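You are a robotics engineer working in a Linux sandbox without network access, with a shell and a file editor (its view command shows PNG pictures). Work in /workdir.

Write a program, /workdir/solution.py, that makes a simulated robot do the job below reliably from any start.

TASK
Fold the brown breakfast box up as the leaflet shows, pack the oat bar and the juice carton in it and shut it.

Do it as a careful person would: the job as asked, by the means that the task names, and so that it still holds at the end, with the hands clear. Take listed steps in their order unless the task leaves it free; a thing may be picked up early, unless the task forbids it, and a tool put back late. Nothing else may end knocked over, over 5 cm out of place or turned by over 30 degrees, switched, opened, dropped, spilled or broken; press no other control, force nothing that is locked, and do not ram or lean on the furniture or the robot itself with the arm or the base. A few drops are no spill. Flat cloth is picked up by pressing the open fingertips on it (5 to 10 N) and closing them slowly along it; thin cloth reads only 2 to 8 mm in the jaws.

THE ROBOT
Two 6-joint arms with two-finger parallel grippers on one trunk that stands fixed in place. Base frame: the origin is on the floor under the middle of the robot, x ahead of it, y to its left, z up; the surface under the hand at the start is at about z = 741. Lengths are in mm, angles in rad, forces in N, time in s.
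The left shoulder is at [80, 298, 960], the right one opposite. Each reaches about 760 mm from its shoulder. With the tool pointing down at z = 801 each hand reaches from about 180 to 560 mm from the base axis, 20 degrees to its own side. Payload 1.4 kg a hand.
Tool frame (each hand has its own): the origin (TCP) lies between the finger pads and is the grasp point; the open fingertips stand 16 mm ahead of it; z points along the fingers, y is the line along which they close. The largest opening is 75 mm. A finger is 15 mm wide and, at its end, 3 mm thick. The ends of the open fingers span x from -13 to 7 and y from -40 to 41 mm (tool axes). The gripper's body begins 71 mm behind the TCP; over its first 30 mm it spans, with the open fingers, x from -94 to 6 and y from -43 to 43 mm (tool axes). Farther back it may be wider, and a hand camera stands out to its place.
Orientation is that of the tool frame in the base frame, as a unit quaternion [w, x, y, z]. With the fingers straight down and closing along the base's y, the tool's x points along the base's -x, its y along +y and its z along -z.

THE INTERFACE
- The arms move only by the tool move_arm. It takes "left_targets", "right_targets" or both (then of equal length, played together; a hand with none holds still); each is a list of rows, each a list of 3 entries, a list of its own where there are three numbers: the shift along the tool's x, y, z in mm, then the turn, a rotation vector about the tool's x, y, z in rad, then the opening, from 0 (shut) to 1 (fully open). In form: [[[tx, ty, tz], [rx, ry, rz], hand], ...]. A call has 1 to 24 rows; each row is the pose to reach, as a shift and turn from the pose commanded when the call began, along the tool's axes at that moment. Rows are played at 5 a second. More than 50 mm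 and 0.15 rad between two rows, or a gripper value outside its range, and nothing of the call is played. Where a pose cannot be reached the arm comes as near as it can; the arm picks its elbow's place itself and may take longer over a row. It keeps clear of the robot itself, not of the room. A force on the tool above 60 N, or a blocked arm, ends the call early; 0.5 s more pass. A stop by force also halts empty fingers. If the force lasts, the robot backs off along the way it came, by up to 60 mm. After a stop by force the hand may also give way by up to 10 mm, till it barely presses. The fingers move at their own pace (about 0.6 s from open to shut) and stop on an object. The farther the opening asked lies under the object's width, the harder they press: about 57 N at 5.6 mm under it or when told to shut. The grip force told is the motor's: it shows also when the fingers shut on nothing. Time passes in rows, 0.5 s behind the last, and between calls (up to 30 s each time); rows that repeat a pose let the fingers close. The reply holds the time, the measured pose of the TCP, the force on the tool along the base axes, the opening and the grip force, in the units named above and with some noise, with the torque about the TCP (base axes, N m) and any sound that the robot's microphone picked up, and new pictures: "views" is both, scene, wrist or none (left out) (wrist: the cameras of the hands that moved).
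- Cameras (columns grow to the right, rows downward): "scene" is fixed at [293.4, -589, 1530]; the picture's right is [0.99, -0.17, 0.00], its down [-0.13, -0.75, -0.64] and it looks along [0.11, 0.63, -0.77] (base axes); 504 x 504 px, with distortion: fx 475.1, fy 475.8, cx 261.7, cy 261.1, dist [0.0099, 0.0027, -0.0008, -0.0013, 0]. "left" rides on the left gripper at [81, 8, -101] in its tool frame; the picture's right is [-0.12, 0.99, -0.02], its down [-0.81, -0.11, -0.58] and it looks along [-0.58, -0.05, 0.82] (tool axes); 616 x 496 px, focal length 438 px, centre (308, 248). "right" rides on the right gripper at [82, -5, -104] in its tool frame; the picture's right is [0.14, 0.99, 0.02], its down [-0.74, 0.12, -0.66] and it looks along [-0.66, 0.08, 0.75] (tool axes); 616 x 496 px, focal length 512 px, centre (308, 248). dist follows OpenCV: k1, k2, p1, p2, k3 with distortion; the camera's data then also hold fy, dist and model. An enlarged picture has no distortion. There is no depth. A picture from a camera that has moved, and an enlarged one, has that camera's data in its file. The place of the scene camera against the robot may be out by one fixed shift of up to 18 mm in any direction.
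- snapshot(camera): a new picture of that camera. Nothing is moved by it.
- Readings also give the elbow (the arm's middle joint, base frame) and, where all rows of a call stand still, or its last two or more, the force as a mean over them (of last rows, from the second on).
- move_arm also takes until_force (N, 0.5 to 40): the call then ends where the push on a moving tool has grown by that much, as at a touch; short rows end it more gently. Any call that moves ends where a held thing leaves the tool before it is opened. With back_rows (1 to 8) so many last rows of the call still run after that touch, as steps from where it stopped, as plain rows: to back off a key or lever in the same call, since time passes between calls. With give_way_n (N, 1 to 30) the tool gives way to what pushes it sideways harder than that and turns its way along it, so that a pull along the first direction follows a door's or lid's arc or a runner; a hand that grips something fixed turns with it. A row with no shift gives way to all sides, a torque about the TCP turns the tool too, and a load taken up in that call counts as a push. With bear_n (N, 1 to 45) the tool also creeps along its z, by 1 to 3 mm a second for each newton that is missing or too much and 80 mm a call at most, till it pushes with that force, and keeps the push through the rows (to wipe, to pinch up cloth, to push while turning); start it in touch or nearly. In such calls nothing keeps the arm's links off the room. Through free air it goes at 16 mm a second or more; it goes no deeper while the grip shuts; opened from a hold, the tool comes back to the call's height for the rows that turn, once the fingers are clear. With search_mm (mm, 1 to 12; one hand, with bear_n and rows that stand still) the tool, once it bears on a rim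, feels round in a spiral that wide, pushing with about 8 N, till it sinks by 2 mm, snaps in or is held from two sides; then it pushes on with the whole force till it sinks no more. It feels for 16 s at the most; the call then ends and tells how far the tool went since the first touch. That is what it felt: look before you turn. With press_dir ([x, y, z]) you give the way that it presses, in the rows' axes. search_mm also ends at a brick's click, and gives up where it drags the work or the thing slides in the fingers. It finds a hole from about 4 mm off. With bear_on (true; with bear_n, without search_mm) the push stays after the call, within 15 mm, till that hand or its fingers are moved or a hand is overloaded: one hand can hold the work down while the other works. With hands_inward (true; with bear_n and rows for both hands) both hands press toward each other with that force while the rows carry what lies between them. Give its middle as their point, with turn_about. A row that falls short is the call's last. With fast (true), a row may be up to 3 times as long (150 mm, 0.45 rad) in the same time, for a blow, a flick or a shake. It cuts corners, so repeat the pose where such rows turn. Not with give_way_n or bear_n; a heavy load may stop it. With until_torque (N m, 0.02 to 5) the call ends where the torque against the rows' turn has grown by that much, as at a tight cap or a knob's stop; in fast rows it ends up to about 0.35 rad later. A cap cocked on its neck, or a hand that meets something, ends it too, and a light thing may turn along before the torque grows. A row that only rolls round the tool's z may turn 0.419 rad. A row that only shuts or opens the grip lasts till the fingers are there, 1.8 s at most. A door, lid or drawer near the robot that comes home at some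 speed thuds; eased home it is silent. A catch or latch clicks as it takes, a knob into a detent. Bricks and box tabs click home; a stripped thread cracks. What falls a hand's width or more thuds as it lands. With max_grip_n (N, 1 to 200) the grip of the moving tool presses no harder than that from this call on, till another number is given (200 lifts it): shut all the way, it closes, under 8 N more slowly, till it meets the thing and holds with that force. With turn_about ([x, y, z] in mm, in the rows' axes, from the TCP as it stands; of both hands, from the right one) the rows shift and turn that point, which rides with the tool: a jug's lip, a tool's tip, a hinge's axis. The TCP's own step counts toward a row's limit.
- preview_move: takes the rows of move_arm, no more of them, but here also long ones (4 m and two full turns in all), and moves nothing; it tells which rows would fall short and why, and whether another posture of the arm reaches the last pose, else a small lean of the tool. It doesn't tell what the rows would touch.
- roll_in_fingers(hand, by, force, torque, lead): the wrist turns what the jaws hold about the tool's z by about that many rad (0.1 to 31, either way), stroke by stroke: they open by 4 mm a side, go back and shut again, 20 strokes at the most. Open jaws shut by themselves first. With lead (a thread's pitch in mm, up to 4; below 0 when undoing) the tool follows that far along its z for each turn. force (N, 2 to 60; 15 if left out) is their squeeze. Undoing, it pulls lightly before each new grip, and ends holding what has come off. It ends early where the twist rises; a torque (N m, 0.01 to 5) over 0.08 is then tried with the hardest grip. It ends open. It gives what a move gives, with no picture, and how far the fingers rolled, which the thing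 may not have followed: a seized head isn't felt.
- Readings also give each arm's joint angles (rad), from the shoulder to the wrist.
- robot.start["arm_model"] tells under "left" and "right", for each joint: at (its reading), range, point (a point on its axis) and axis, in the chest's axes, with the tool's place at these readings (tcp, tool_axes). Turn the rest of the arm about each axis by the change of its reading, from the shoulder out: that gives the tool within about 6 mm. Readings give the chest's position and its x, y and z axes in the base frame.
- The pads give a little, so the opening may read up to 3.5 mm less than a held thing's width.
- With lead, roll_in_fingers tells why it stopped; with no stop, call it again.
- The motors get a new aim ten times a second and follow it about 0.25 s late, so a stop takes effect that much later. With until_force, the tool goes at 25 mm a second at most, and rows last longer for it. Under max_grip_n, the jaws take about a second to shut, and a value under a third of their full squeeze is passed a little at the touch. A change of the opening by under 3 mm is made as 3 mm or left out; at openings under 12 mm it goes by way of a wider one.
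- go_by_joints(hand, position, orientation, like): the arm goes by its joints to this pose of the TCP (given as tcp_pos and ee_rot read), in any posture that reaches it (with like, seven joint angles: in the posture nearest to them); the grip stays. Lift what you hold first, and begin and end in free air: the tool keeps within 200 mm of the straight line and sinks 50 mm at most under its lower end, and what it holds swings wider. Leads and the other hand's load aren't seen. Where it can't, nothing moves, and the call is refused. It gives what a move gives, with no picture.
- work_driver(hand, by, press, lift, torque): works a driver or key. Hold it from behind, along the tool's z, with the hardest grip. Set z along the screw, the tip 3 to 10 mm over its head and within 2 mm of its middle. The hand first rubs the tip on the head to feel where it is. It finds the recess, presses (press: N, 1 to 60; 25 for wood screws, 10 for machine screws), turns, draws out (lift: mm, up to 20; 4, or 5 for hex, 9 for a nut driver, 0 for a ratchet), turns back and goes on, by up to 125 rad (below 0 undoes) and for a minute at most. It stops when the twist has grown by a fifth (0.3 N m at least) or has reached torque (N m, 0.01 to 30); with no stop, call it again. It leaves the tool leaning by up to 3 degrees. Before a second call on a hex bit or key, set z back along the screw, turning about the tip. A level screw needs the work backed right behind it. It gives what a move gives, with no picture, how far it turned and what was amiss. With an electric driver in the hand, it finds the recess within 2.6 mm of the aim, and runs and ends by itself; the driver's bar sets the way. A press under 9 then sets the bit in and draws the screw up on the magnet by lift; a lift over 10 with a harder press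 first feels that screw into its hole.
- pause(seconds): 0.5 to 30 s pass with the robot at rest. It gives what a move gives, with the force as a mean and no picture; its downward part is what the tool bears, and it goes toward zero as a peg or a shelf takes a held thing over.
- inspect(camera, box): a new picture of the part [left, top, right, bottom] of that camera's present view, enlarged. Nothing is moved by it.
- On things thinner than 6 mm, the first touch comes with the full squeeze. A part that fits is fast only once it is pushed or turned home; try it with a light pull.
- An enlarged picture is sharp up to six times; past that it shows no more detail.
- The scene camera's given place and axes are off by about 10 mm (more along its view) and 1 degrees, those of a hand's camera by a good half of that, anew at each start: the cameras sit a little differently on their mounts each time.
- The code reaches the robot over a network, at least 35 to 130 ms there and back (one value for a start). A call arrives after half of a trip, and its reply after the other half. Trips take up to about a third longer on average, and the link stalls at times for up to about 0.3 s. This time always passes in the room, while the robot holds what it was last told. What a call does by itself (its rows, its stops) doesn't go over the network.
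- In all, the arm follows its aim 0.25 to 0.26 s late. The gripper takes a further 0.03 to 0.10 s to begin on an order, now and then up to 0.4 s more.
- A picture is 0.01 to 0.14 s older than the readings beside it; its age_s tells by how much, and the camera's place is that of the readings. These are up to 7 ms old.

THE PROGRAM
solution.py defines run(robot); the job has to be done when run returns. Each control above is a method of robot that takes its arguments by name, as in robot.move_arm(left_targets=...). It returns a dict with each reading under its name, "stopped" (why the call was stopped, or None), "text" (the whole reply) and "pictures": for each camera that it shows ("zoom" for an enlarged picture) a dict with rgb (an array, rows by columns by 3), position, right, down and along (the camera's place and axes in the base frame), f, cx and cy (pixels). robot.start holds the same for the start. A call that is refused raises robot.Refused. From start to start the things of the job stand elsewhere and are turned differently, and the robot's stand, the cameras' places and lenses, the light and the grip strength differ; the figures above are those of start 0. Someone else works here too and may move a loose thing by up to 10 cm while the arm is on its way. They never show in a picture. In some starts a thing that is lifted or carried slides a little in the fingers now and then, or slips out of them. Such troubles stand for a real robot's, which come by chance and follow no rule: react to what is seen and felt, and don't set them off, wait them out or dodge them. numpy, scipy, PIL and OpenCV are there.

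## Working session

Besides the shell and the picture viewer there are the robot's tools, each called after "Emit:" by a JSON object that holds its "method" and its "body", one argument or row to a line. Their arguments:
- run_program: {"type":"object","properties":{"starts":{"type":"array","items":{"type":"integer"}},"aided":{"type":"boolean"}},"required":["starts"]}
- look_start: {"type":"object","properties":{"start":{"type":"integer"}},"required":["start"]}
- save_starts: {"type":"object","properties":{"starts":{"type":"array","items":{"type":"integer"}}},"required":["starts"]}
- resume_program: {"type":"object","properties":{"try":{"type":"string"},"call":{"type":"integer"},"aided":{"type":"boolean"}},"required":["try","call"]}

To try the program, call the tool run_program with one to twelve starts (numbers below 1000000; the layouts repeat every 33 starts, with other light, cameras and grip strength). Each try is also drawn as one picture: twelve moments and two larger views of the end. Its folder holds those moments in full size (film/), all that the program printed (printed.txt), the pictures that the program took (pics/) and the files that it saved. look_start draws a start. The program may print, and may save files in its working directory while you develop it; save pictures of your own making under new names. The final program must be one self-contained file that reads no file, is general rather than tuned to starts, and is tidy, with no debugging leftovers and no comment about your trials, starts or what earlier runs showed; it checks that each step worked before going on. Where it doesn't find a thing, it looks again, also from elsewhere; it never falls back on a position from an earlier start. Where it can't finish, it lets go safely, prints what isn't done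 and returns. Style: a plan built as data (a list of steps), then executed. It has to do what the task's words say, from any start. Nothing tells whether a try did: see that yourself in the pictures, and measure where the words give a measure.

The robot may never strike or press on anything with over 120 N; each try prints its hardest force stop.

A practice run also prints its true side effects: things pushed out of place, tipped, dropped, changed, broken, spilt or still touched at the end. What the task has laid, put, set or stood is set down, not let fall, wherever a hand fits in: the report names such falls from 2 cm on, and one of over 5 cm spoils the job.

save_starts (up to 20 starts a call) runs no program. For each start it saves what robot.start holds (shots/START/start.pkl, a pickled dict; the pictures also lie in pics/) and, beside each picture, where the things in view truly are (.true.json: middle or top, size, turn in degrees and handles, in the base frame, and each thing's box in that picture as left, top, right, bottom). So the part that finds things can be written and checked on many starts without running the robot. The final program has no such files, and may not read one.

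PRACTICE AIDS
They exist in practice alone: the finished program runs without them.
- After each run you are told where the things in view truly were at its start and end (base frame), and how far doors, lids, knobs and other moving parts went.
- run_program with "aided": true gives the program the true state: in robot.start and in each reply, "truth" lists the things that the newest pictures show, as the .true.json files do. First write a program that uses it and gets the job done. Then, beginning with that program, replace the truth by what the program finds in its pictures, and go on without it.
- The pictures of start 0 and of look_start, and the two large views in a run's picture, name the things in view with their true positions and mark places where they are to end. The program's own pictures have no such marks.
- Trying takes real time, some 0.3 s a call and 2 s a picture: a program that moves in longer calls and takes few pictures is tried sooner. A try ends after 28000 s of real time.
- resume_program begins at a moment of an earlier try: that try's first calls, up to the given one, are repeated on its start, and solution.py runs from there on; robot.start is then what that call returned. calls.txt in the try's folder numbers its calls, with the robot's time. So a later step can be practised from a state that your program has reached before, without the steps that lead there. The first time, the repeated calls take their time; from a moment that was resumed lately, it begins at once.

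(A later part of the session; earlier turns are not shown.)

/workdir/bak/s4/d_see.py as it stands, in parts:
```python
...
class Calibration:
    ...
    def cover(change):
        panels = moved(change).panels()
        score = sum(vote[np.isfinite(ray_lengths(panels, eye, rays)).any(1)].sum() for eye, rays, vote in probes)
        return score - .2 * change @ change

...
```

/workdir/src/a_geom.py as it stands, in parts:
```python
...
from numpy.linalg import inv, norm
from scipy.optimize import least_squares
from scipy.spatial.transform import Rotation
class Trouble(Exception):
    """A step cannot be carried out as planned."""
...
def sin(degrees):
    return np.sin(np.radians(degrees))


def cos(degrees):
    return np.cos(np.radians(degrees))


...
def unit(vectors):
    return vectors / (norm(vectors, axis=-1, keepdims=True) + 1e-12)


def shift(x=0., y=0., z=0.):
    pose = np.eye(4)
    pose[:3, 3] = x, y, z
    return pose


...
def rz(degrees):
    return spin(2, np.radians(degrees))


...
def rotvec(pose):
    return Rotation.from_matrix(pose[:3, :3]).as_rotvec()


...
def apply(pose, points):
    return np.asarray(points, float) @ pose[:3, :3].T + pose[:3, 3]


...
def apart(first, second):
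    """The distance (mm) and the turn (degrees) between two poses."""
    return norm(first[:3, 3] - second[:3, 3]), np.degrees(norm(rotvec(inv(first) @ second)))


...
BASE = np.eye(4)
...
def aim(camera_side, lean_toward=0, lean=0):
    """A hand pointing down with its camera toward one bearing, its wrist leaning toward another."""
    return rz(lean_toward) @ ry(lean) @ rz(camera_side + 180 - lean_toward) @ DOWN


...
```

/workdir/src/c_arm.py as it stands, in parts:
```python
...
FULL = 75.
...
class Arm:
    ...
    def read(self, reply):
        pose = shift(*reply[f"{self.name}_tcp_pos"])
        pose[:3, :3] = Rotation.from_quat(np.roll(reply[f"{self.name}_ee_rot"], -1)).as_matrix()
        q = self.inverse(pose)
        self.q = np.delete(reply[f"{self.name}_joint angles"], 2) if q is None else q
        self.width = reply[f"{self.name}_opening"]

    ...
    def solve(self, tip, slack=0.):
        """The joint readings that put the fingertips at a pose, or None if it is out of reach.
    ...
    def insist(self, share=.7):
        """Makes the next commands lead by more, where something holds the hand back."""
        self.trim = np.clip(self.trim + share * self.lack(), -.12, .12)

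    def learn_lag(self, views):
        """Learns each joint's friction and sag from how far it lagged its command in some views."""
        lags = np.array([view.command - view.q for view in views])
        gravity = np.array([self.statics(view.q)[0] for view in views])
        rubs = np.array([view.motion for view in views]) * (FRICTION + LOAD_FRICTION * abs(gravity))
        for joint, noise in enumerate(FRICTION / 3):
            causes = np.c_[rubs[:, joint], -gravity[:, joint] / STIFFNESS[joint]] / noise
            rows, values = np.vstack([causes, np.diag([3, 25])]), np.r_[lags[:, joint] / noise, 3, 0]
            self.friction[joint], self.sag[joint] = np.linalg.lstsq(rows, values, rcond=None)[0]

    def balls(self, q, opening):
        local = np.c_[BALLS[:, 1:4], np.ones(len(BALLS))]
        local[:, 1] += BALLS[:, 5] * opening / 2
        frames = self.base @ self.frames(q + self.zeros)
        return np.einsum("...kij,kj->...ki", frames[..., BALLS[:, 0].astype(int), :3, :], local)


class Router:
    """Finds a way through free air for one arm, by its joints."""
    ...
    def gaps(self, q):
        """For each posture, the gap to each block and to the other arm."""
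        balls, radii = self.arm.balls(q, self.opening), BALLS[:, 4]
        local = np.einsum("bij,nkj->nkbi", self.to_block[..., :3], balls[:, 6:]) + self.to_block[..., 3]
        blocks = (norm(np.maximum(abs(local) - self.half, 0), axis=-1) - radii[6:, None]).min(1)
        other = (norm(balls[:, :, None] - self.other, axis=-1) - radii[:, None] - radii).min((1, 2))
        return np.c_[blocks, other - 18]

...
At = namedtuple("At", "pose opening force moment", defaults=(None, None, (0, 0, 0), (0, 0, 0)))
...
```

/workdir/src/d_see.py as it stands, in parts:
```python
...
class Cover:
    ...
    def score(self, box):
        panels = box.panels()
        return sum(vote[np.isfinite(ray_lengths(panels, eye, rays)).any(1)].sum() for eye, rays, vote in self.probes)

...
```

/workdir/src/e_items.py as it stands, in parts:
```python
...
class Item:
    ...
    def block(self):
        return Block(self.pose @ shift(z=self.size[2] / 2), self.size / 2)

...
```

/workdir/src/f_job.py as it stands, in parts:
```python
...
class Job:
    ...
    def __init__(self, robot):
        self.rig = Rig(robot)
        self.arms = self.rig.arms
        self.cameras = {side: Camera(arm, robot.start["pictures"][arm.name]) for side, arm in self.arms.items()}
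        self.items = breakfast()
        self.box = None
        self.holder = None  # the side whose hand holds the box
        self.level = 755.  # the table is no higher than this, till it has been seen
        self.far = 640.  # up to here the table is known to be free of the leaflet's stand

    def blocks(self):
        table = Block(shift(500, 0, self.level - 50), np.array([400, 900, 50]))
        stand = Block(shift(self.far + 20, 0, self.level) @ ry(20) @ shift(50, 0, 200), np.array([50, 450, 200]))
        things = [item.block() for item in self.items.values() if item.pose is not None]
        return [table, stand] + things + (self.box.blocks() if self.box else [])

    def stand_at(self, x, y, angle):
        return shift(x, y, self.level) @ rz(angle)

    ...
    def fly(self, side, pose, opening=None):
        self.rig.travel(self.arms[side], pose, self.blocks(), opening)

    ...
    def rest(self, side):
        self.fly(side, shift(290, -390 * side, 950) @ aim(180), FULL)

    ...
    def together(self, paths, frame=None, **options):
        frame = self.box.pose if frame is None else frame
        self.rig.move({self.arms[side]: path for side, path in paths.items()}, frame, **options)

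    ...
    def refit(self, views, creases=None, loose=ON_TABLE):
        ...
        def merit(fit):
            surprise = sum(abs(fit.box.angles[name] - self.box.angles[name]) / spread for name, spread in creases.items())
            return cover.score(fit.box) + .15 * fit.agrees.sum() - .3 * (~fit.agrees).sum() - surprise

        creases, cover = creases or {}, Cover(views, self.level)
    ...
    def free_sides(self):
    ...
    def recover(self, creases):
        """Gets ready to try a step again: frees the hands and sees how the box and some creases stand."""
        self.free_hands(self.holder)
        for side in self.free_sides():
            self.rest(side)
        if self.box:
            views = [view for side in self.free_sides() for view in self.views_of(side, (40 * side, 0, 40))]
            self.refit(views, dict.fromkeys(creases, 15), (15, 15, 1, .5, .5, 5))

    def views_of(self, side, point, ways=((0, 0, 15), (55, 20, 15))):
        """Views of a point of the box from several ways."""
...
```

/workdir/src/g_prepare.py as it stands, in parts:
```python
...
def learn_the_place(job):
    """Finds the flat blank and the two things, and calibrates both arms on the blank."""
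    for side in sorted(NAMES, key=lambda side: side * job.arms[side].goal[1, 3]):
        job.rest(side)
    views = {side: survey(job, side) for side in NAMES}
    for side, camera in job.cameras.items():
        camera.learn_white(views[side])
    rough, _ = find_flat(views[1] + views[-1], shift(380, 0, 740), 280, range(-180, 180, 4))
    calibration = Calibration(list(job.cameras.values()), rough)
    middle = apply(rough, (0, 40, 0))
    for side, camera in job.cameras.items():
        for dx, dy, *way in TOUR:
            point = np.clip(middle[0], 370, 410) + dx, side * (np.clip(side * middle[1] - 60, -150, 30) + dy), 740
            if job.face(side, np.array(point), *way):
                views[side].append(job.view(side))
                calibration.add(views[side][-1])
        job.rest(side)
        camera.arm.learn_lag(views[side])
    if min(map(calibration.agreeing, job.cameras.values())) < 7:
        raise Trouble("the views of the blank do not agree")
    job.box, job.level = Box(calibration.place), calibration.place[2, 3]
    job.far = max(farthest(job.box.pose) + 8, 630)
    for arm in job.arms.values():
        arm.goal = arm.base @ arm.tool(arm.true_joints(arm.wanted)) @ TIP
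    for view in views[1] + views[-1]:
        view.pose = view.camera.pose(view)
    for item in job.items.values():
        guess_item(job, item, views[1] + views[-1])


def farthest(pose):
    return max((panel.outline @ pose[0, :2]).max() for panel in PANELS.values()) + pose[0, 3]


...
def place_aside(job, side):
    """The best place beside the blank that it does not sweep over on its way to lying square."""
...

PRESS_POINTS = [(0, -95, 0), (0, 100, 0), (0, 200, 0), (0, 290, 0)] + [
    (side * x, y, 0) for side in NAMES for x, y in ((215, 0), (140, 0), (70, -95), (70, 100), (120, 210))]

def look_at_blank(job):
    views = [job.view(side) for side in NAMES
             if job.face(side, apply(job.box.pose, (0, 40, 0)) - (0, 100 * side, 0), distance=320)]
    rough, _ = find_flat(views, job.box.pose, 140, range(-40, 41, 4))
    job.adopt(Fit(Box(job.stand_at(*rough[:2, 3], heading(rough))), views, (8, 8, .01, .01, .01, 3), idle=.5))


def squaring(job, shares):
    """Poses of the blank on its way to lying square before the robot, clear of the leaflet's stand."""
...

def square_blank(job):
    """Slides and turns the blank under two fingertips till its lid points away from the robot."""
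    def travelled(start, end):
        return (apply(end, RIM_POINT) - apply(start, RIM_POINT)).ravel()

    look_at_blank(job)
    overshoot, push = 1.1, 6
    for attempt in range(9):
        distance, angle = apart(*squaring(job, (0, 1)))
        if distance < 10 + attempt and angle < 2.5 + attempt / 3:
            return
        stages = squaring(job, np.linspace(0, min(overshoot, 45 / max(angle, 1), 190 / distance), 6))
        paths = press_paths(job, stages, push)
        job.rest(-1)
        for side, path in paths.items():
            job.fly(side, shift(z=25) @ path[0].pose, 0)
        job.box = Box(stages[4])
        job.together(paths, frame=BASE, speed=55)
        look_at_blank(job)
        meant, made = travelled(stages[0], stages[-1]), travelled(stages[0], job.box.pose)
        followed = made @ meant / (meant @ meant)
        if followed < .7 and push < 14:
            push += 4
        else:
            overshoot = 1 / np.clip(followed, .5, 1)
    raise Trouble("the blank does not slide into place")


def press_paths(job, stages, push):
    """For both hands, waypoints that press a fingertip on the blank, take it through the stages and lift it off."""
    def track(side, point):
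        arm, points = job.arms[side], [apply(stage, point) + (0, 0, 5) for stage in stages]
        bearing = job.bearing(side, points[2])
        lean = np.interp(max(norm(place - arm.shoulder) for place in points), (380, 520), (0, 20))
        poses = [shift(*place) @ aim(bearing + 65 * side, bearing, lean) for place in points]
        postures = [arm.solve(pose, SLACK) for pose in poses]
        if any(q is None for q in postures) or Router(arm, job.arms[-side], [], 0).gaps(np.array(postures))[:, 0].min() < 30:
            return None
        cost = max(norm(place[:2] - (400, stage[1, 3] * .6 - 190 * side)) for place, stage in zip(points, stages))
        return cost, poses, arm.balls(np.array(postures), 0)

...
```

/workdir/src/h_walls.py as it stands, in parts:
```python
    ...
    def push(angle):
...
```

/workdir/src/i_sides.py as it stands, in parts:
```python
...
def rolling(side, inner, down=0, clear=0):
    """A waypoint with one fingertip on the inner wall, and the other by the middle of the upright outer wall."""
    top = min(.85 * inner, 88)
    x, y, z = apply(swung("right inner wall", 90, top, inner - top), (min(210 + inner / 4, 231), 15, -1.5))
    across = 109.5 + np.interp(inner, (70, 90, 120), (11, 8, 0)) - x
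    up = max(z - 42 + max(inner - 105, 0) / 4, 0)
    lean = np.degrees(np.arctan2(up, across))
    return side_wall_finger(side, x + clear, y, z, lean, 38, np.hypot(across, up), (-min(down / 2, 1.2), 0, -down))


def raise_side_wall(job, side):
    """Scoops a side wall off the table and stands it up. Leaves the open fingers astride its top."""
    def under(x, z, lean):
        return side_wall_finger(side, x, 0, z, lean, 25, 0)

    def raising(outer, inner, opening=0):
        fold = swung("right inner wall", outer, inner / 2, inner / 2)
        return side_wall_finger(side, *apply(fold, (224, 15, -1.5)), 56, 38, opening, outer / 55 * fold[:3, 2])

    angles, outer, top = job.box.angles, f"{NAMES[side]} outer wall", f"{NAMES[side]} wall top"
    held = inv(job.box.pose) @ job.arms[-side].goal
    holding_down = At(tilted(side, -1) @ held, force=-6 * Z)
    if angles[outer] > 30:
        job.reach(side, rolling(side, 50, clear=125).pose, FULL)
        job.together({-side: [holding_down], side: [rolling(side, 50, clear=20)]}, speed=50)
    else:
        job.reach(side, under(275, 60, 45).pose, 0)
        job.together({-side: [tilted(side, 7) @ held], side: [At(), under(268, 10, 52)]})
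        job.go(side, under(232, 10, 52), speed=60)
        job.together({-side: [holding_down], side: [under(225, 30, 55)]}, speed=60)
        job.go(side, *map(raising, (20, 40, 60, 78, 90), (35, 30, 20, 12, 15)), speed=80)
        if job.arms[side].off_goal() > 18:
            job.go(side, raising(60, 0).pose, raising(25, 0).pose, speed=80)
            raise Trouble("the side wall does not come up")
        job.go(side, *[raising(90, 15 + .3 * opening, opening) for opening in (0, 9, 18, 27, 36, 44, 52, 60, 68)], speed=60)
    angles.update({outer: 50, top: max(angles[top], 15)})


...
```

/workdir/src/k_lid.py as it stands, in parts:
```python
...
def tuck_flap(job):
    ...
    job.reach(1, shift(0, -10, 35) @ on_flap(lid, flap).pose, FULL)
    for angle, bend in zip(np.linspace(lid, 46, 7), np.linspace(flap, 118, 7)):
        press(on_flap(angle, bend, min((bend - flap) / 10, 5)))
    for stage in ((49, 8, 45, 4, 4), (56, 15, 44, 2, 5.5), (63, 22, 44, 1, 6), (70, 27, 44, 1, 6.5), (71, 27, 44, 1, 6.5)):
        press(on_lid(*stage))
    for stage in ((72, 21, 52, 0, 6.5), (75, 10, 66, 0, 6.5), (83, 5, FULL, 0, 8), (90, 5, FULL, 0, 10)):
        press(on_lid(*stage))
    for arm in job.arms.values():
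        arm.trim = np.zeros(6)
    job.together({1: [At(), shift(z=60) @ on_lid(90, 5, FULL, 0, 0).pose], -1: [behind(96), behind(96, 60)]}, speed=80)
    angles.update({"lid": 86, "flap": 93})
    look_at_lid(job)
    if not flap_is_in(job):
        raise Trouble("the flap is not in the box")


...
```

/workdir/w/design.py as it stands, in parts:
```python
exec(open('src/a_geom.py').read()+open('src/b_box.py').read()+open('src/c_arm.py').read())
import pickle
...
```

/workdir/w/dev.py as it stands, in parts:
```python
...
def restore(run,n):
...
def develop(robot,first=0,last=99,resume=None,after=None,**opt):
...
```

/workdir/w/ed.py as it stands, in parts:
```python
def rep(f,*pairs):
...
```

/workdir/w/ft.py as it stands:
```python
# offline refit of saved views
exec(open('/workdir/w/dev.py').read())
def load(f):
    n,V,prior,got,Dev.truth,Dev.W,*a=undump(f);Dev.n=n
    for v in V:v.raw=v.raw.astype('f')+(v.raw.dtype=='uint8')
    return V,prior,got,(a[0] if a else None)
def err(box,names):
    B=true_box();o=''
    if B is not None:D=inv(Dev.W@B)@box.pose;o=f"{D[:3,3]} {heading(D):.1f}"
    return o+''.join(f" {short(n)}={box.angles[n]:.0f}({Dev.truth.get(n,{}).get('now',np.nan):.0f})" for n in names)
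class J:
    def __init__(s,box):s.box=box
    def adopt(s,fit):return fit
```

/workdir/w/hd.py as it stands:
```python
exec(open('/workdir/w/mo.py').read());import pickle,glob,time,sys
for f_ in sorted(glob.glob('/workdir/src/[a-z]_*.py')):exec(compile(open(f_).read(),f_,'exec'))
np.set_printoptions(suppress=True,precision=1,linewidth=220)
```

```bash
cd /workdir && cp -r src bak/s6 && python - <<'E'
exec(open('w/ed.py').read())
s=open('src/g_prepare.py').read();i=s.index('PRESS_POINTS = ');j=s.index('\n\ndef look_at_blank')
s=s[:i]+'''# Where a fingertip can push on the blank's rim: x, y, the way that it pushes, and how far off that way it can push.
RIM_SEATS = [(side * x, y, 90 + side * (way - 90), spread) for side in NAMES for x, y, way, spread in (
    (70, -139, 90, 18), (171, -105, 180, 18), (171, -72, 135, 58), (232, -65, 92, 18), (254, 0, 180, 18),
    (232, 65, -92, 18), (171, 72, -135, 58), (122, 140, -165, 80), (161, 215, 180, 18), (96, 264, -145, 50),
    (50, 332, -90, 18))]
'''+s[j:]
i=s.index('def square_blank')
s=s[:i]+'''def square_blank(job):
    """Pushes the blank by its rim till it lies before the robot with its lid pointing away."""
    look_at_blank(job)
    for attempt in range(10):
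        distance, angle = apart(*squaring(job, (0, 1)))
        if distance < 11 + attempt and angle < 2.5 + attempt / 3:
            return
        stages = squaring(job, np.linspace(0, min(1, 35 / max(angle, 1), 150 / distance), 6))
        paths = push_paths(job, stages)
        job.rest(-1)
        for side, path in paths.items():
            job.fly(side, path[0], 0)
        job.box = Box(stages[-1])
        job.together(paths, frame=BASE, speed=50)
        look_at_blank(job)
    raise Trouble("the blank does not slide into place")


def push_paths(job, stages):
    """For both hands, waypoints that set a fingertip beside the blank, push it through the stages and leave it.

    Of the pairs of seats within reach, it takes the one that best overcomes the table's friction.
    """
    def wrench(point, force):
        (x, y, _), (fx, fy, _) = np.subtract(point, middle), force
        return fx, fy, (x * fy - y * fx) / radius

    def track(side, x, y, way, spread):
        def pose(stage, back=0, up=0):
            return shift(*apply(stage @ seat, (-back, 0, 1 + up))) @ aim(bearing + 65 * side, bearing, lean)

        arm, seat = job.arms[side], shift(x, y) @ rz(way)
        points = np.array([apply(stage, (x, y, 0)) for stage in stages])
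        bearing, lean = job.bearing(side, points[2]), np.interp(norm(points - arm.shoulder, axis=1).max(), (380, 520), (0, 16))
        poses = [pose(stages[0], 18), *map(pose, stages)]
        postures = [arm.solve(each, SLACK) for each in poses]
        if any(q is None for q in postures) or points[:, 0].min() < job.near:
            return None
        if Router(arm, job.arms[-side], obstacles, 0).gaps(np.array(postures))[:, :-1].min() < 25:
            return None
        drags = unit(np.diff([each[:3, 3] for each in poses], axis=0))
        pushing = [At(each, force=1.6 * drag - 2 * Z) for each, drag in zip(poses[1:], drags)]
        path = [pose(stages[0], 18, 25), poses[0], At(poses[0], force=-2 * Z), pushing[0], *pushing, pushing[-1],
                pose(stages[-1], 8), pose(stages[-1], 10, 30)]
        strain = max(norm(point[:2] - (400, stage[1, 3] * .6 - 190 * side)) for point, stage in zip(points, stages))
        pushes = [wrench((x, y, 0), apply(rz(way + off), X)) for off in (-spread, 0, spread)]
        return path, strain, pushes, arm.balls(np.array(postures), 0)

    def cost(pair):
        _, strains, pushes, (right, left) = zip(*pair)
        gap = (norm(right[:, :, None] - left[:, None], axis=-1) - BALLS[:, 4:5] - BALLS[:, 4]).min()
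        lack = np.mean([nnls(np.vstack(pushes).T, need)[1] for need in needs])
        return sum(strains) + 200 * max(0, 50 - gap) + 2500 * lack

    middle, radius, obstacles = np.array([0, 65, 0]), 150, job.blocks()[1:-len(PANELS)]
    steps = [inv(before) @ after for before, after in zip(stages[::2], stages[1::2])]
    needs = [unit(apply(step, middle) - middle + radius * rotvec(step)) for step in steps]
    pairs = list(itertools.product(*(filter(None, [track(side, *seat) for seat in RIM_SEATS]) for side in NAMES)))
    if not pairs:
        raise Trouble("the blank is out of reach")
    return {side: path for side, (path, *_) in zip(NAMES, min(pairs, key=cost))}
'''
open('src/g_prepare.py','w').write(s)
rep('a_geom.py','import least_squares','import least_squares, nnls')
rep('g_prepare.py','''    job.far = max(farthest(job.box.pose) + 8, 630)
''','''    job.near, job.far = apply(job.box.pose, RIM_POINT)[:, 0].min() + 10, max(farthest(job.box.pose) + 8, 630)
''','''    return max((panel.outline @ pose[0, :2]).max() for panel in PANELS.values()) + pose[0, 3]
''','''    return apply(pose, RIM_POINT)[:, 0].max()
''')
rep('f_job.py','''        self.far = 640.  # up to here the table is known to be free of the leaflet's stand
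''','''        self.near, self.far = 300., 640.  # between these the table is known to be there, and free of the leaflet's stand
''')
E
cat > w/t3.py <<'E'
exec(open('/workdir/w/ft.py').read());import json
job=restore('101_start5',117)
for n in range(20):
    T=[k for f in glob.glob(f'/workdir/shots/{n}/pics/*.true.json') for k in (lambda d:d if isinstance(d,list) else d.get('things',d))(json.load(open(f)))]
    t=[k for k in T if k['name']=='brown breakfast box']
    if not t:print(n,'?');continue
    t=t[0];p=job.stand_at(*t['centre'][:2],t['yaw']);job.box=Box(p);job.near,job.far=apply(p,RIM_POINT)[:,0].min()+10,max(farthest(p)+8,630)
    for s,i in zip((-1,1),job.items.values()):i.pose=place_aside(job,s)
    o=f"{n} {t['centre'][:2]} {t['yaw']} near {job.near:.0f}"
    for k in range(4):
        d,an=apart(*squaring(job,(0,1)))
        if d<11 and an<2.5:break
        st=squaring(job,np.linspace(0,min(1,35/max(an,1),150/d),6));t0=time.time()
        try:pa=push_paths(job,st)
        except Trouble as e:o+=str(e);break
        L=[apply(inv(st[0]),pa[s][3].pose[:3,3])[:2].round().astype(int) for s in NAMES];S=[[r for r in RIM_SEATS if r[:2]==tuple(l)][0] for l in L]
        A=np.array([(cos(w+f),sin(w+f),(x*sin(w+f)-(y-65)*cos(w+f))/150) for x,y,w,sp in S for f in(-sp,0,sp)]).T;m=np.array([0,65,0])
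        r=[nnls(A,unit(apply(e,m)-m+150*rotvec(e)))[1] for e in[inv(a)@b for a,b in zip(st[::2],st[1::2])]]
        o+=f' | {L[0]}{L[1]} {np.mean(r):.2f}';job.box=Box(st[-1])
    print(o,f'{time.time()-t0:.1f}s')
E
python w/t3.py | sed -E 's/\.0([],] )/\1/g; s/ +/ /g'
```

```text
0 [417, 68] -146.0 near 187 | [122 140][-171 -105] 0.00 | [171 72][-171 72] 0.00 0.1s
1 [406, 180] -158.0 near 162 | [161 215][-171 -72] 0.00 | [171 72][-254 0] 0.00 0.1s
2 [425, 88] -68.0 near 261 | [254 0][-171 72] 0.00 0.1s
3 [419, 154] -139.0 near 202 | [122 140][-171 -72] 0.00 | [171 72][-171 72] 0.00 0.1s
4 [322, -91] -95.0 near 188 | [171 72][-232 65] 0.00 0.1s
5 [298, 51] -116.0 near 128 | [122 140][-171 72] 0.00 0.1s
6 [405, 51] -86.0 near 273 | [232 65][-171 72] 0.00 0.1s
7 [358, 55] -47.0 near 154 | [171 -72][-122 140] 0.00 | [171 72][-171 72] 0.00 0.1s
8 [368, 199] -149.0 near 133 | [161 215][-171 -72] 0.00 | [122 140][-171 72] 0.00 0.1s
9 [447, 127] -131.0 near 248 | [171 72][-171 -72] 0.00 | [171 72][-171 72] 0.00 0.1s
10 [376, -82] -31.0 near 141 | [171 -72][-122 140] 0.00 | [171 72][-122 140] 0.00 0.1s
11 [428, 145] -69.0 near 265 | [254 0][-171 72] 0.00 | [171 72][-171 72] 0.00 0.1s
12 [393, 104] -89.0 near 266 | [232 65][-171 72] 0.00 0.1s
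13 [352, -46] -90.0 near 227 | [171 72][-171 72] 0.00 0.1s
14 [395, -9] -78.0 near 248 | [254 0][-171 72] 0.00 0.1s
15 [437, 48] -135.0 near 228 | [171 72][-171 -72] 0.00 | [171 72][-171 72] 0.00 0.1s
16 [339, -93] -90.0 near 214 | [171 72][-232 65] 0.00 0.1s
17 [303, -57] -92.0 near 174 | [171 72][-171 72] 0.00 0.1s
18 [359, 132] -102.0 near 212 | [171 72][-171 72] 0.00 0.1s
19 [339, 2] -72.0 near 181 | [171 72][-171 72] 0.00 0.1s
```

```bash
cd /workdir && cat > solution.py <<'E'
exec(open('/workdir/w/dev.py').read())
TRIES=1
def b(job):job.near=apply(job.box.pose,RIM_POINT)[:,0].min()+10
def run(robot):develop(robot,first=3,last=4,resume=('101_start5',117),before=b)
E
```

```text
(no output)
```

Emit:
{"method": "resume_program", "body": {
  "try": "101_start5",
  "call": 117,
  "aided": true
}}

```text
start 5: the program ran to its end; ended at 449 s after 60 calls; force stops 0; side effects: none; picture: runs/105_start5/film.png
truly, at the start (base frame, mm): brown breakfast box middle [298.0, 51.0, 751.0], turned -116.0 degrees; oat bar middle [338.0, 349.0, 758.0], turned 143.0 degrees; brown breakfast box inside top [302.0, 49.0, 752.0], turned -116.0 degrees; juice carton middle [374.0, -335.0, 764.0], turned 155.0 degrees; brown breakfast box left outer wall middle [360.0, 179.0, 751.0], turned to 0.0 degrees (shut 90.0, open 0.0); brown breakfast box right back ear middle [329.0, -114.0, 751.0], turned to 0.0 degrees (shut 90.0, open 0.0); brown breakfast box left wall top middle [377.0, 213.0, 751.0], turned to 0.0 degrees (shut 90.0, open 0.0); brown breakfast box left inner wall middle [393.0, 247.0, 751.0], turned to 0.0 degrees (shut 90.0, open 0.0); brown breakfast box right outer wall middle [236.0, -78.0, 751.0], turned to 0.0 degrees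 (shut 90.0, open 0.0); brown breakfast box right wall top middle [219.0, -112.0, 751.0], turned to 0.0 degrees (shut 90.0, open 0.0); brown breakfast box left front ear middle [267.0, 216.0, 751.0], turned to -0.0 degrees (shut 90.0, open 0.0); brown breakfast box left back ear middle [447.0, 129.0, 751.0], turned to 0.0 degrees (shut 90.0, open 0.0); brown breakfast box right inner wall middle [203.0, -146.0, 751.0], turned to 0.0 degrees (shut 90.0, open 0.0); brown breakfast box right lid wing middle [426.0, -148.0, 751.0], turned to 0.0 degrees (shut 90.0, open 0.0); brown breakfast box back wall middle [389.0, 7.0, 751.0], turned to -0.0 degrees (shut 90.0, open 0.0); brown breakfast box front wall middle [207.0, 94.0, 751.0], turned to 0.0 degrees (shut 90.0, open 0.0)
truly, at the end (base frame, mm): brown breakfast box middle [289.0, 12.0, 751.0], turned -95.0 degrees; oat bar middle [591.0, 331.0, 758.0], turned -177.0 degrees; brown breakfast box inside top [293.0, 11.0, 752.0], turned -95.0 degrees; juice carton middle [586.0, -339.0, 764.0], turned -93.0 degrees; brown breakfast box left outer wall middle [302.0, 154.0, 751.0], turned to 0.0 degrees (shut 90.0, open 0.0); brown breakfast box left wall top middle [306.0, 192.0, 751.0], turned to 0.1 degrees (shut 90.0, open 0.0); brown breakfast box left inner wall middle [309.0, 229.0, 751.0], turned to -0.0 degrees (shut 90.0, open 0.0); brown breakfast box right outer wall middle [275.0, -130.0, 751.0], turned to 0.0 degrees (shut 90.0, open 0.0); brown breakfast box right back ear middle [375.0, -132.0, 751.0], turned to -0.0 degrees (shut 90.0, open 0.0); brown breakfast box right wall top middle [272.0, -168.0, 751.0], turned to 0.0 degrees (shut 90.0, open 0.0); brown breakfast box left front ear middle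 [202.0, 156.0, 751.0], turned to 0.0 degrees (shut 90.0, open 0.0); brown breakfast box left back ear middle [401.0, 137.0, 751.0], turned to 0.0 degrees (shut 90.0, open 0.0); brown breakfast box right inner wall middle [268.0, -205.0, 751.0], turned to 0.0 degrees (shut 90.0, open 0.0); brown breakfast box back wall middle [390.0, 2.0, 751.0], turned to -0.0 degrees (shut 90.0, open 0.0); brown breakfast box right front ear middle [177.0, -113.0, 751.0], turned to 0.0 degrees (shut 90.0, open 0.0); brown breakfast box right lid wing middle [478.0, -130.0, 751.0], turned to 0.0 degrees (shut 90.0, open 0.0)
truly, parts that move: brown breakfast box left outer wall turns from 90 (shut) to 0 (open) degrees: 0 at the start, 0 to 0 on the way, 0 at the end; brown breakfast box right back ear turns from 90 (shut) to 0 (open) degrees: 0 at the start, 0 to 0 on the way, -0 at the end; brown breakfast box left wall top turns from 90 (shut) to 0 (open) degrees: 0 at the start, 0 to 0.1 on the way, 0.1 at the end; brown breakfast box left inner wall turns from 90 (shut) to 0 (open) degrees: 0 at the start, 0 to 0 on the way, -0 at the end; brown breakfast box right outer wall turns from 90 (shut) to 0 (open) degrees: 0 at the start, 0 to 0 on the way, 0 at the end; brown breakfast box right wall top turns from 90 (shut) to 0 (open) degrees: 0 at the start, 0 to 0 on the way, 0 at the end; brown breakfast box left front ear turns from 90 (shut) to 0 (open) degrees: -0 at the start, -0 to -0 on the way, 0 at the end; brown breakfast box left back ear turns from 90 (shut) to 0 (open) degrees: 0 at the start, 0 to 0 on the way, 0 at the end
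done 150s
```

```bash
cd /workdir && w/lg | cut -c1-130; cat > solution.py <<'E'
exec(open('/workdir/w/dev.py').read())
TRIES=1
def b(job):
    job.box.angles.update({'right outer wall':50,'right wall top':15});job.recover(PLAN[11].creases)
def run(robot):develop(robot,first=11,last=12,resume=('101_start0',239),before=b)
E
```

```text
105_start5
== 117: 3 square the blank
 # 121 0.90/453 moved [0.4 -0.8 0. ] 0.1 ERR [-0.1 -1.1 0. ] 0.1
125 r [441 -124 783] e[-4.6 5.1 -1.3] f[0.6 -1.1 1.9] w0.0 | l [383 187 783] e[1.2 0.7 1.9] f[0.2 -0.1 -2. ] w0.0
 # 129 0.96/421 moved [-23.9 -21.1 0. ] -9.8 ERR [0.5 0.6 0. ] 0.2
133 r [441 -124 783] e[-3.4 5.2 -0.7] f[1. -0.9 0.3] w0.0 | l [383 187 783] e[1.3 -1.9 1. ] f[-0.2 0.3 -0.6] w0.0
 # 137 0.97/415 moved [-11.3 -18.8 0. ] -6.0 ERR [0.6 0.5 0. ] 0.2
141 r [377 -169 783] e[0.7 3.2 -0.4] f[-0.1 -0.6 0.8] w0.0 | l [383 187 783] e[1.1 -1.3 0.6] f[-0.2 0.2 -0.2] w0.0
 # 145 0.96/411 moved [-9.6 -19.1 0. ] -5.7 ERR [0.2 0.5 0. ] 0.1
149 r [377 -169 783] e[2. -0.5 0.5] f[-0.2 0.2 -0.6] w0.0 | l [383 187 783] e[0.3 -0.4 1. ] f[0. 0.1 -1.1] w0.0
 # 153 0.96/406 moved [-7.2 -18. 0. ] -5.5 ERR [0.1 -0.3 0. ] 0.1
157 r [377 -169 783] e[3.2 -0.3 0.7] f[-0.3 0.1 -1.2] w0.0 | l [383 187 783] e[0.9 -1. 0.9] f[-0.3 0.1 0.1] w0.0
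 # 161 0.96/399 moved [-5.3 -15.4 0. ] -5.1 ERR [0.2 0.1 0. ] 0.2
165 r [377 -169 783] e[1.8 2.7 0.1] f[0. -0.4 -0.2] w0.0 | l [383 187 783] e[2.4 -0.5 0.7] f[-0.1 0.1 -0.4] w0.0
 # 169 0.96/402 moved [-4.8 -16.2 0. ] -4.7 ERR [0.3 0.3 0. ] 0.1
173 r [377 -169 783] e[4.5 -2.1 1.1] f[-0.6 0.5 -1.7] w0.0 | l [383 187 783] e[1.8 -1.2 1.5] f[-0.2 0.2 -0.3] w0.0
 # 177 0.98/407 moved [-3.2 -15.9 0. ] -4.0 ERR [0.4 -0.2 0. ] -0.1
== 177: end
done 150s
```

Emit:
{"method": "resume_program", "body": {
  "try": "101_start0",
  "call": 239,
  "aided": true
}}

```text
start 0: the program ran to its end; ended at 626 s after 15 calls; force stops 0; side effects: togo back is still touched; togo left back ear is still touched; togo right roll is still touched; togo right inner is still touched; picture: runs/106_start0/film.png
truly, at the start (base frame, mm): brown breakfast box middle [417.0, 68.0, 742.0], turned -146.0 degrees; oat bar middle [366.0, -306.0, 750.0], turned 132.0 degrees; brown breakfast box inside top [420.0, 65.0, 744.0], turned -146.0 degrees; juice carton middle [366.0, 344.0, 756.0], turned 84.0 degrees; brown breakfast box right back ear middle [361.0, -90.0, 742.0], turned to 0.0 degrees (shut 90.0, open 0.0); brown breakfast box right outer wall middle [299.0, -11.0, 742.0], turned to 0.0 degrees (shut 90.0, open 0.0); brown breakfast box right wall top middle [267.0, -32.0, 742.0], turned to 0.0 degrees (shut 90.0, open 0.0); brown breakfast box right inner wall middle [236.0, -53.0, 742.0], turned to 0.0 degrees (shut 90.0, open 0.0); brown breakfast box front wall middle [361.0, 152.0, 742.0], turned to 0.0 degrees (shut 90.0, open 0.0); brown breakfast box left front ear middle [474.0, 226.0, 742.0], turned to -0.0 degrees (shut 90.0, open 0.0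); brown breakfast box right lid wing middle [427.0, -168.0, 742.0], turned to 0.0 degrees (shut 90.0, open 0.0); brown breakfast box back wall middle [474.0, -16.0, 742.0], turned to -0.0 degrees (shut 90.0, open 0.0); brown breakfast box right front ear middle [250.0, 76.0, 742.0], turned to -0.0 degrees (shut 90.0, open 0.0); brown breakfast box left outer wall middle [536.0, 148.0, 742.0], turned to 0.0 degrees (shut 90.0, open 0.0); brown breakfast box lid middle [529.0, -99.0, 742.0], turned to 0.0 degrees (shut 90.0, open 0.0); brown breakfast box left wall top middle [568.0, 169.0, 742.0], turned to 0.0 degrees (shut 90.0, open 0.0)
truly, at the end (base frame, mm): brown breakfast box middle [479.0, -20.0, 742.0], turned -85.0 degrees; oat bar middle [582.0, -343.0, 750.0], turned 175.0 degrees; brown breakfast box inside top [483.0, -20.0, 744.0], turned -85.0 degrees; juice carton middle [587.0, 328.0, 756.0], turned 93.0 degrees; brown breakfast box right inner wall middle [485.0, -95.0, 834.0], turned to 7.3 degrees (shut 90.0, open 0.0); brown breakfast box right wall top middle [488.0, -126.0, 813.0], turned to 51.5 degrees (shut 90.0, open 0.0); brown breakfast box left back ear middle [538.0, 120.0, 775.0], turned to -0.4 degrees (shut 90.0, open 0.0); brown breakfast box left lid wing middle [549.0, 109.0, 877.0], turned to 0.0 degrees (shut 90.0, open 0.0); brown breakfast box right lid wing middle [568.0, -136.0, 877.0], turned to 0.0 degrees (shut 90.0, open 0.0); brown breakfast box right outer wall middle [488.0, -128.0, 777.0], turned to 89.2 degrees (shut 90.0, open 0.0); brown breakfast box left outer wall middle [468.0, 123.0, 743.0], turned to 0.6 degrees (shut 90.0, open 0.0); brown breakfast box back wall middle [549.0, -15.0, 777.0], turned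 to 84.6 degrees (shut 90.0, open 0.0); brown breakfast box left wall top middle [465.0, 160.0, 743.0], turned to 1.2 degrees (shut 90.0, open 0.0); brown breakfast box lid middle [558.0, -14.0, 876.0], turned to -0.1 degrees (shut 90.0, open 0.0); brown breakfast box left inner wall middle [462.0, 197.0, 745.0], turned to 1.3 degrees (shut 90.0, open 0.0); brown breakfast box front wall middle [409.0, -26.0, 776.0], turned to 82.3 degrees (shut 90.0, open 0.0)
truly, parts that move: brown breakfast box right back ear turns from 90 (shut) to 0 (open) degrees: 0 at the start, 0 to 89.5 on the way, 89.5 at the end; brown breakfast box right outer wall turns from 90 (shut) to 0 (open) degrees: 0 at the start, 0 to 91.3 on the way, 89.2 at the end; brown breakfast box right wall top turns from 90 (shut) to 0 (open) degrees: 0 at the start, 0 to 73.6 on the way, 51.5 at the end; brown breakfast box right inner wall turns from 90 (shut) to 0 (open) degrees: 0 at the start, 0 to 21.2 on the way, 7.3 at the end; brown breakfast box front wall turns from 90 (shut) to 0 (open) degrees: 0 at the start, 0 to 82.3 on the way, 82.3 at the end; brown breakfast box left front ear turns from 90 (shut) to 0 (open) degrees: -0 at the start, -9.5 to -0 on the way, -9.5 at the end; brown breakfast box right lid wing turns from 90 (shut) to 0 (open) degrees: 0 at the start, 0 to 0 on the way, 0 at the end; brown breakfast box back wall turns from 90 (shut) to 0 (open) degrees: -0 at the start, -0 to 86.1 on the way, 84.6 at the end
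Could not roll the right side wall over its ears (attempt 1): move_arm was refused: 1.0153607938404017 is not a number from 0 to 1.
TROUBLE 253 could not roll the right side wall over its ears ['carry_out:45']
```

```bash
cd /workdir && w/lg | cut -c1-130
```

```text
106_start0
240 r [84 41 71] e[0.7 2.5 1.9] f[-0.5 0.7 -1.2] w50.0
241 r [477 -95 860] e[2.3 -0.1 2.2] f[-0.2 0.2 -0.6] w50.0
242 l [-89 77 56] e[-0.5 -0.3 1.3] f[0.2 0.2 -1.1] w2.4
 # 247 0.81/410 moved [2.8 5.7 -1.3] 1.3 ERR [0.4 -0.9 1.3] 0.2 row=-41 rwt=-52 riw=0(7)
== 247: 11 roll the right side wall over its ears
249 l [-97 73 58] e[-1.8 0.5 4.7] f[1. 0.2 -0.8] w2.4 | r [268 0 10] e[-0.7 -7.5 -7.3] f[-0.1 1.1 0.8] w0.0
250 r [232 0 10] e[-1.4 -1.5 0.4] f[0.3 0.7 0.3] w0.0
251 l [-89 73 56] e[-0.2 -1. 0.8] f[0.2 -0.4 -6.9] w2.4 | r [225 0 30] e[-0.9 -1.7 1.1] f[0.1 0.1 -0. ] w0.0
252 r [100 15 117] e[-5.3 -4.5 0.1] f[-0.1 -0.2 -0.2] w0.0
253 r [105 15 83] e[-10. 1.5 22.6] f[-1. 1.6 -5.5] w67.2
RETRY 253 move_arm was refused: 1.0153607938404017 is not a number from 0 to 1 ['roll_side_wall:85', 'go:47', 'together:51']
TROUBLE 253 could not roll the right side wall over its ears ['carry_out:45']
```

```bash
cd /workdir && python - <<'E'
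exec(open('w/ed.py').read())
rep('i_sides.py','lean, 38, np.hypot(across, up), (','lean, 38, min(np.hypot(across, up), FULL), (',
'    if angles[outer] > 30:\n','    if outer in job.creased:\n',
'''    angles.update({outer: 50, top: max(angles[top], 15)})
''','''    job.box.angles.update({outer: 45, f"{NAMES[side]} wall top": 30})
    job.creased.add(outer)
''','''    angles, outer, top = job.box.angles, f"{NAMES[side]} outer wall", f"{NAMES[side]} wall top"
    held = inv(job.box.pose) @ job.arms[-side].goal
''','''    outer, held = f"{NAMES[side]} outer wall", inv(job.box.pose) @ job.arms[-side].goal
''')
rep('f_job.py','''        self.level = 755.''','''        self.creased = set()  # the panels that no longer spring back onto the table
        self.level = 755.''',
'''            return cover.score(fit.box) + .15 * fit.agrees.sum() - .3 * (~fit.agrees).sum() - surprise
''','''            sunk = max(0, self.level - 5 - min(block.pose[2, 3] for block in fit.box.blocks()))
            return cover.score(fit.box) + .15 * fit.agrees.sum() - .3 * (~fit.agrees).sum() - surprise - 20 * sunk
''','''            views = [view for side in self.free_sides() for view in self.views_of(side, (40 * side, 0, 40))]
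''','''            middles = [block.pose[:3, 3] for name, block in zip(PANELS, Box(BASE, self.box.angles).blocks()) if name in creases]
            views = [view for side in self.free_sides()
                     for view in self.views_of(side, np.mean([(40 * side, 0, 40), *middles], 0))]
''')
rep('g_prepare.py','''        job.together(paths, frame=BASE, speed=50)
''','''        job.together({side: path[:-2] for side, path in paths.items()}, frame=BASE, speed=50, dwell=1)
        for _ in range(3):
            for arm in job.arms.values():
                arm.insist()
            job.together({side: path[-3:-2] for side, path in paths.items()}, frame=BASE, dwell=2)
        for arm in job.arms.values():
            arm.relax()
        job.together({side: path[-2:] for side, path in paths.items()}, frame=BASE, speed=50)
''','(-back, 0, 1 + up)','(-back, 0, 2 + up)','force=1.6 * drag - 2 * Z','force=2 * drag - 1.6 * Z',
'''At(poses[0], force=-2 * Z), pushing[0], *pushing, pushing[-1],''','''At(poses[0], force=-1.6 * Z), pushing[0], *pushing,''')
rep('c_arm.py','''    def learn_lag(''','''    def relax(self):
        self.trim = np.zeros(6)

    def learn_lag(''')
rep('k_lid.py','        arm.trim = np.zeros(6)\n','        arm.relax()\n')
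E
sed -i "s/'right outer wall':50,'right wall top':15})/'right outer wall':45,'right wall top':30});job.creased.add('right outer wall')/" solution.py; python w/dry.py 2>&1 | cut -c1-150 | tail -22
```

```text
  gap 240 r [] rfe:-4f41@0.1 rbe:-3f2@0.3
  gap 241 r [] rbe:5f2@0.1
  gap 242 l [] bw:-2f14@0.5 lbe:-10f49@1.0 lw:-1cam@0.5
   # 247 0.76/531 moved [ 0.6 -0.3  0.1] 0.0  row=45 rwt=30
== 247: 11 roll the right side wall over its ears
  gap 250 l ['raise_side_wall:65'] bw:3f18@1.0 lbe:-10f49@0.3 lw:2f41@0.8
  gap 250 r ['raise_side_wall:65'] row:-5f23@1.0 rwt:-5f23@1.0 riw:-5f34@0.4
  gap 251 r ['roll_side_wall:85'] rbe:6f2@0.8 row:-6f28@0.0 rwt:-8f49@0.2 riw:-15L6@0.5
  gap 252 r ['roll_side_wall:89'] rfe:-1f41@0.8 rbe:1f2@0.4
  gap 253 r ['roll_side_wall:93'] rfe:-2f41@0.2 rbe:1f2@0.0 row:3f2@0.5
  gap 254 l ['lean_back_wall:152'] bw:1f18@0.3 lbe:-8f41@0.2 lw:0f41@0.3
  gap 255 r ['seat_tabs:112'] rfe:6f41@0.3 rbe:6f28@0.3 row:3f41@0.3 rwt:3f41@0.3 riw:6f58@0.1
  gap 256 r ['seat_tabs:114'] rfe:1f49@0.0 rbe:1f34@0.0 row:-2f41@0.0 rwt:-2f58@0.0 riw:-1f2@0.2
  gap 257 r ['seat_tabs:115'] rfe:5f58@0.1 rbe:5f34@0.1 row:2f49@0.1 rwt:2f49@0.1 riw:2f2@0.1
  gap 258 r ['seat_tabs:118'] rfe:4f41@0.3 rbe:4f34@0.3 row:0f41@0.3 rwt:1f49@0.3 riw:2f2@0.0
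   # 262 0.80/472 moved [ 0.5 -0.4  0.1] -0.1  fw=89 rfe=90 row=90 rwt=90 riw=90
== 262: end
done 2s
```

Emit:
{"method": "resume_program", "body": {
  "try": "101_start0",
  "call": 239,
  "aided": true
}}

```text
start 0: the program ran to its end; ended at 656 s after 29 calls; force stops 0; side effects: togo back is still touched; togo left back ear is still touched; picture: runs/107_start0/film.png
truly, at the start (base frame, mm): brown breakfast box middle [417.0, 68.0, 742.0], turned -146.0 degrees; oat bar middle [366.0, -306.0, 750.0], turned 132.0 degrees; brown breakfast box inside top [420.0, 65.0, 744.0], turned -146.0 degrees; juice carton middle [366.0, 344.0, 756.0], turned 84.0 degrees; brown breakfast box right back ear middle [361.0, -90.0, 742.0], turned to 0.0 degrees (shut 90.0, open 0.0); brown breakfast box right outer wall middle [299.0, -11.0, 742.0], turned to 0.0 degrees (shut 90.0, open 0.0); brown breakfast box right wall top middle [267.0, -32.0, 742.0], turned to 0.0 degrees (shut 90.0, open 0.0); brown breakfast box right inner wall middle [236.0, -53.0, 742.0], turned to 0.0 degrees (shut 90.0, open 0.0); brown breakfast box front wall middle [361.0, 152.0, 742.0], turned to 0.0 degrees (shut 90.0, open 0.0); brown breakfast box left front ear middle [474.0, 226.0, 742.0], turned to -0.0 degrees (shut 90.0, open 0.0); brown breakfast box right lid wing middle [427.0, -168.0, 742.0], turned to 0.0 degrees (shut 90.0, open 0.0); brown breakfast box back wall middle [474.0, -16.0, 742.0], turned to -0.0 degrees (shut 90.0, open 0.0); brown breakfast box right front ear middle [250.0, 76.0, 742.0], turned to -0.0 degrees (shut 90.0, open 0.0); brown breakfast box left outer wall middle [536.0, 148.0, 742.0], turned to 0.0 degrees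 (shut 90.0, open 0.0); brown breakfast box lid middle [529.0, -99.0, 742.0], turned to 0.0 degrees (shut 90.0, open 0.0); brown breakfast box left wall top middle [568.0, 169.0, 742.0], turned to 0.0 degrees (shut 90.0, open 0.0)
truly, at the end (base frame, mm): brown breakfast box middle [481.0, -22.0, 742.0], turned -86.0 degrees; oat bar middle [582.0, -343.0, 750.0], turned 175.0 degrees; brown breakfast box inside top [485.0, -22.0, 744.0], turned -86.0 degrees; juice carton middle [587.0, 328.0, 756.0], turned 93.0 degrees; brown breakfast box left back ear middle [539.0, 118.0, 775.0], turned to -0.1 degrees (shut 90.0, open 0.0); brown breakfast box left lid wing middle [545.0, 106.0, 877.0], turned to 0.0 degrees (shut 90.0, open 0.0); brown breakfast box left outer wall middle [470.0, 120.0, 742.0], turned to 0.4 degrees (shut 90.0, open 0.0); brown breakfast box back wall middle [549.0, -17.0, 777.0], turned to 87.1 degrees (shut 90.0, open 0.0); brown breakfast box right lid wing middle [564.0, -139.0, 877.0], turned to 0.0 degrees (shut 90.0, open 0.0); brown breakfast box right wall top middle [489.0, -127.0, 812.0], turned to 85.2 degrees (shut 90.0, open 0.0); brown breakfast box left wall top middle [467.0, 158.0, 743.0], turned to 1.2 degrees (shut 90.0, open 0.0); brown breakfast box lid middle [554.0, -17.0, 876.0], turned to -0.1 degrees (shut 90.0, open 0.0); brown breakfast box right front ear middle [452.0, -130.0, 777.0], turned to 89.6 degrees (shut 90.0, open 0.0); brown breakfast box right outer wall middle [490.0, -131.0, 777.0], turned to 89.6 degrees (shut 90.0, open 0.0); brown breakfast box right inner wall middle [489.0, -123.0, 778.0], turned to 94.2 degrees (shut 90.0, open 0.0); brown breakfast box left inner wall middle [464.0, 195.0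, 745.0], turned to 1.2 degrees (shut 90.0, open 0.0)
truly, parts that move: brown breakfast box right back ear turns from 90 (shut) to 0 (open) degrees: 0 at the start, 0 to 0 on the way, 0 at the end; brown breakfast box right outer wall turns from 90 (shut) to 0 (open) degrees: 0 at the start, 0 to 91.3 on the way, 89.6 at the end; brown breakfast box right wall top turns from 90 (shut) to 0 (open) degrees: 0 at the start, 0 to 95 on the way, 85.2 at the end; brown breakfast box right inner wall turns from 90 (shut) to 0 (open) degrees: 0 at the start, 0 to 110.3 on the way, 94.2 at the end; brown breakfast box front wall turns from 90 (shut) to 0 (open) degrees: 0 at the start, 0 to 87.9 on the way, 87.9 at the end; brown breakfast box left front ear turns from 90 (shut) to 0 (open) degrees: -0 at the start, -9.5 to -0 on the way, -9.5 at the end; brown breakfast box right lid wing turns from 90 (shut) to 0 (open) degrees: 0 at the start, 0 to 0 on the way, 0 at the end; brown breakfast box back wall turns from 90 (shut) to 0 (open) degrees: -0 at the start, -0 to 87.1 on the way, 87.1 at the end
done 165s
```

```bash
cd /workdir && w/lg | cut -c1-130
```

```text
107_start0
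240 r [84 41 71] e[0.4 2.9 2.6] f[-0.5 0.9 -1.6] w50.0
241 r [477 -95 860] e[2.2 -0.1 2.3] f[-0.6 -0.1 0.2] w50.0
242 l [-88 77 56] e[-0.4 -0.4 1. ] f[0.1 0. -1.2] w2.4
 # 247 0.92/598 moved [3.5 6. -0.5] 1.3 ERR [0.4 -1.2 2. ] 0.2 row=50 rwt=43(38) riw=1(7)
== 247: 11 roll the right side wall over its ears
250 l [-90 73 55] e[-1.2 -0.1 0.7] f[0.7 -0.1 -6.9] w2.4 | r [118 15 72] e[0.7 -0.7 1.2] f[-0.3 0.1 -0.1] w74.9
251 r [85 15 52] e[-2.7 -3.8 -2.6] f[-0.4 -0.2 -2.4] w60.9
252 r [92 15 32] e[-1.5 0.1 3.5] f[-1.3 1.2 -4. ] w35.7
 !! 253 ['stopped in row 10 (right hand): the held thing left the tool']
254 r [103 15 17] e[-1.7 5.9 6.2] f[0.2 -0.8 -1.9] w12.6
255 l [-90 71 55] e[-2.5 0.5 0.3] f[1.3 0.4 -3.2] w2.4
256 r [104 24 21] e[-1.4 -3.1 0.1] f[0.3 -0.2 -7.5] w19.6
257 r [104 24 21] e[1.5 -2.4 1.9] f[0. -0.7 -12.7] w8.8
258 r [104 24 21] e[0.4 -2.4 1.9] f[0.1 -0.4 -13. ] w13.6
259 r [104 24 21] e[1.1 -2.5 1.7] f[-0. -0.1 -13.3] w8.8
260 r [104 24 21] e[0.3 -2.4 1.8] f[0.1 -0.4 -13. ] w13.6
 !! 261 ['heard: click, click']
261 r [104 24 21] e[1. -0.9 2.4] f[0. -0.8 -14.8] w9.1
262 r [104 24 21] e[-0.1 -1.3 2. ] f[0.1 -0.1 -15.8] w14.0
263 r [104 24 110] e[-1. 4.1 6. ] f[-0. -0.1 -1.1] w24.1
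 # 268 0.95/485 moved [3. -0.1 -0.5] 0.2 ERR [0.3 -0.9 1.5] -0.0 fw=88 rfe=90(90) row=90(90)
== 268: end
done 165s
```

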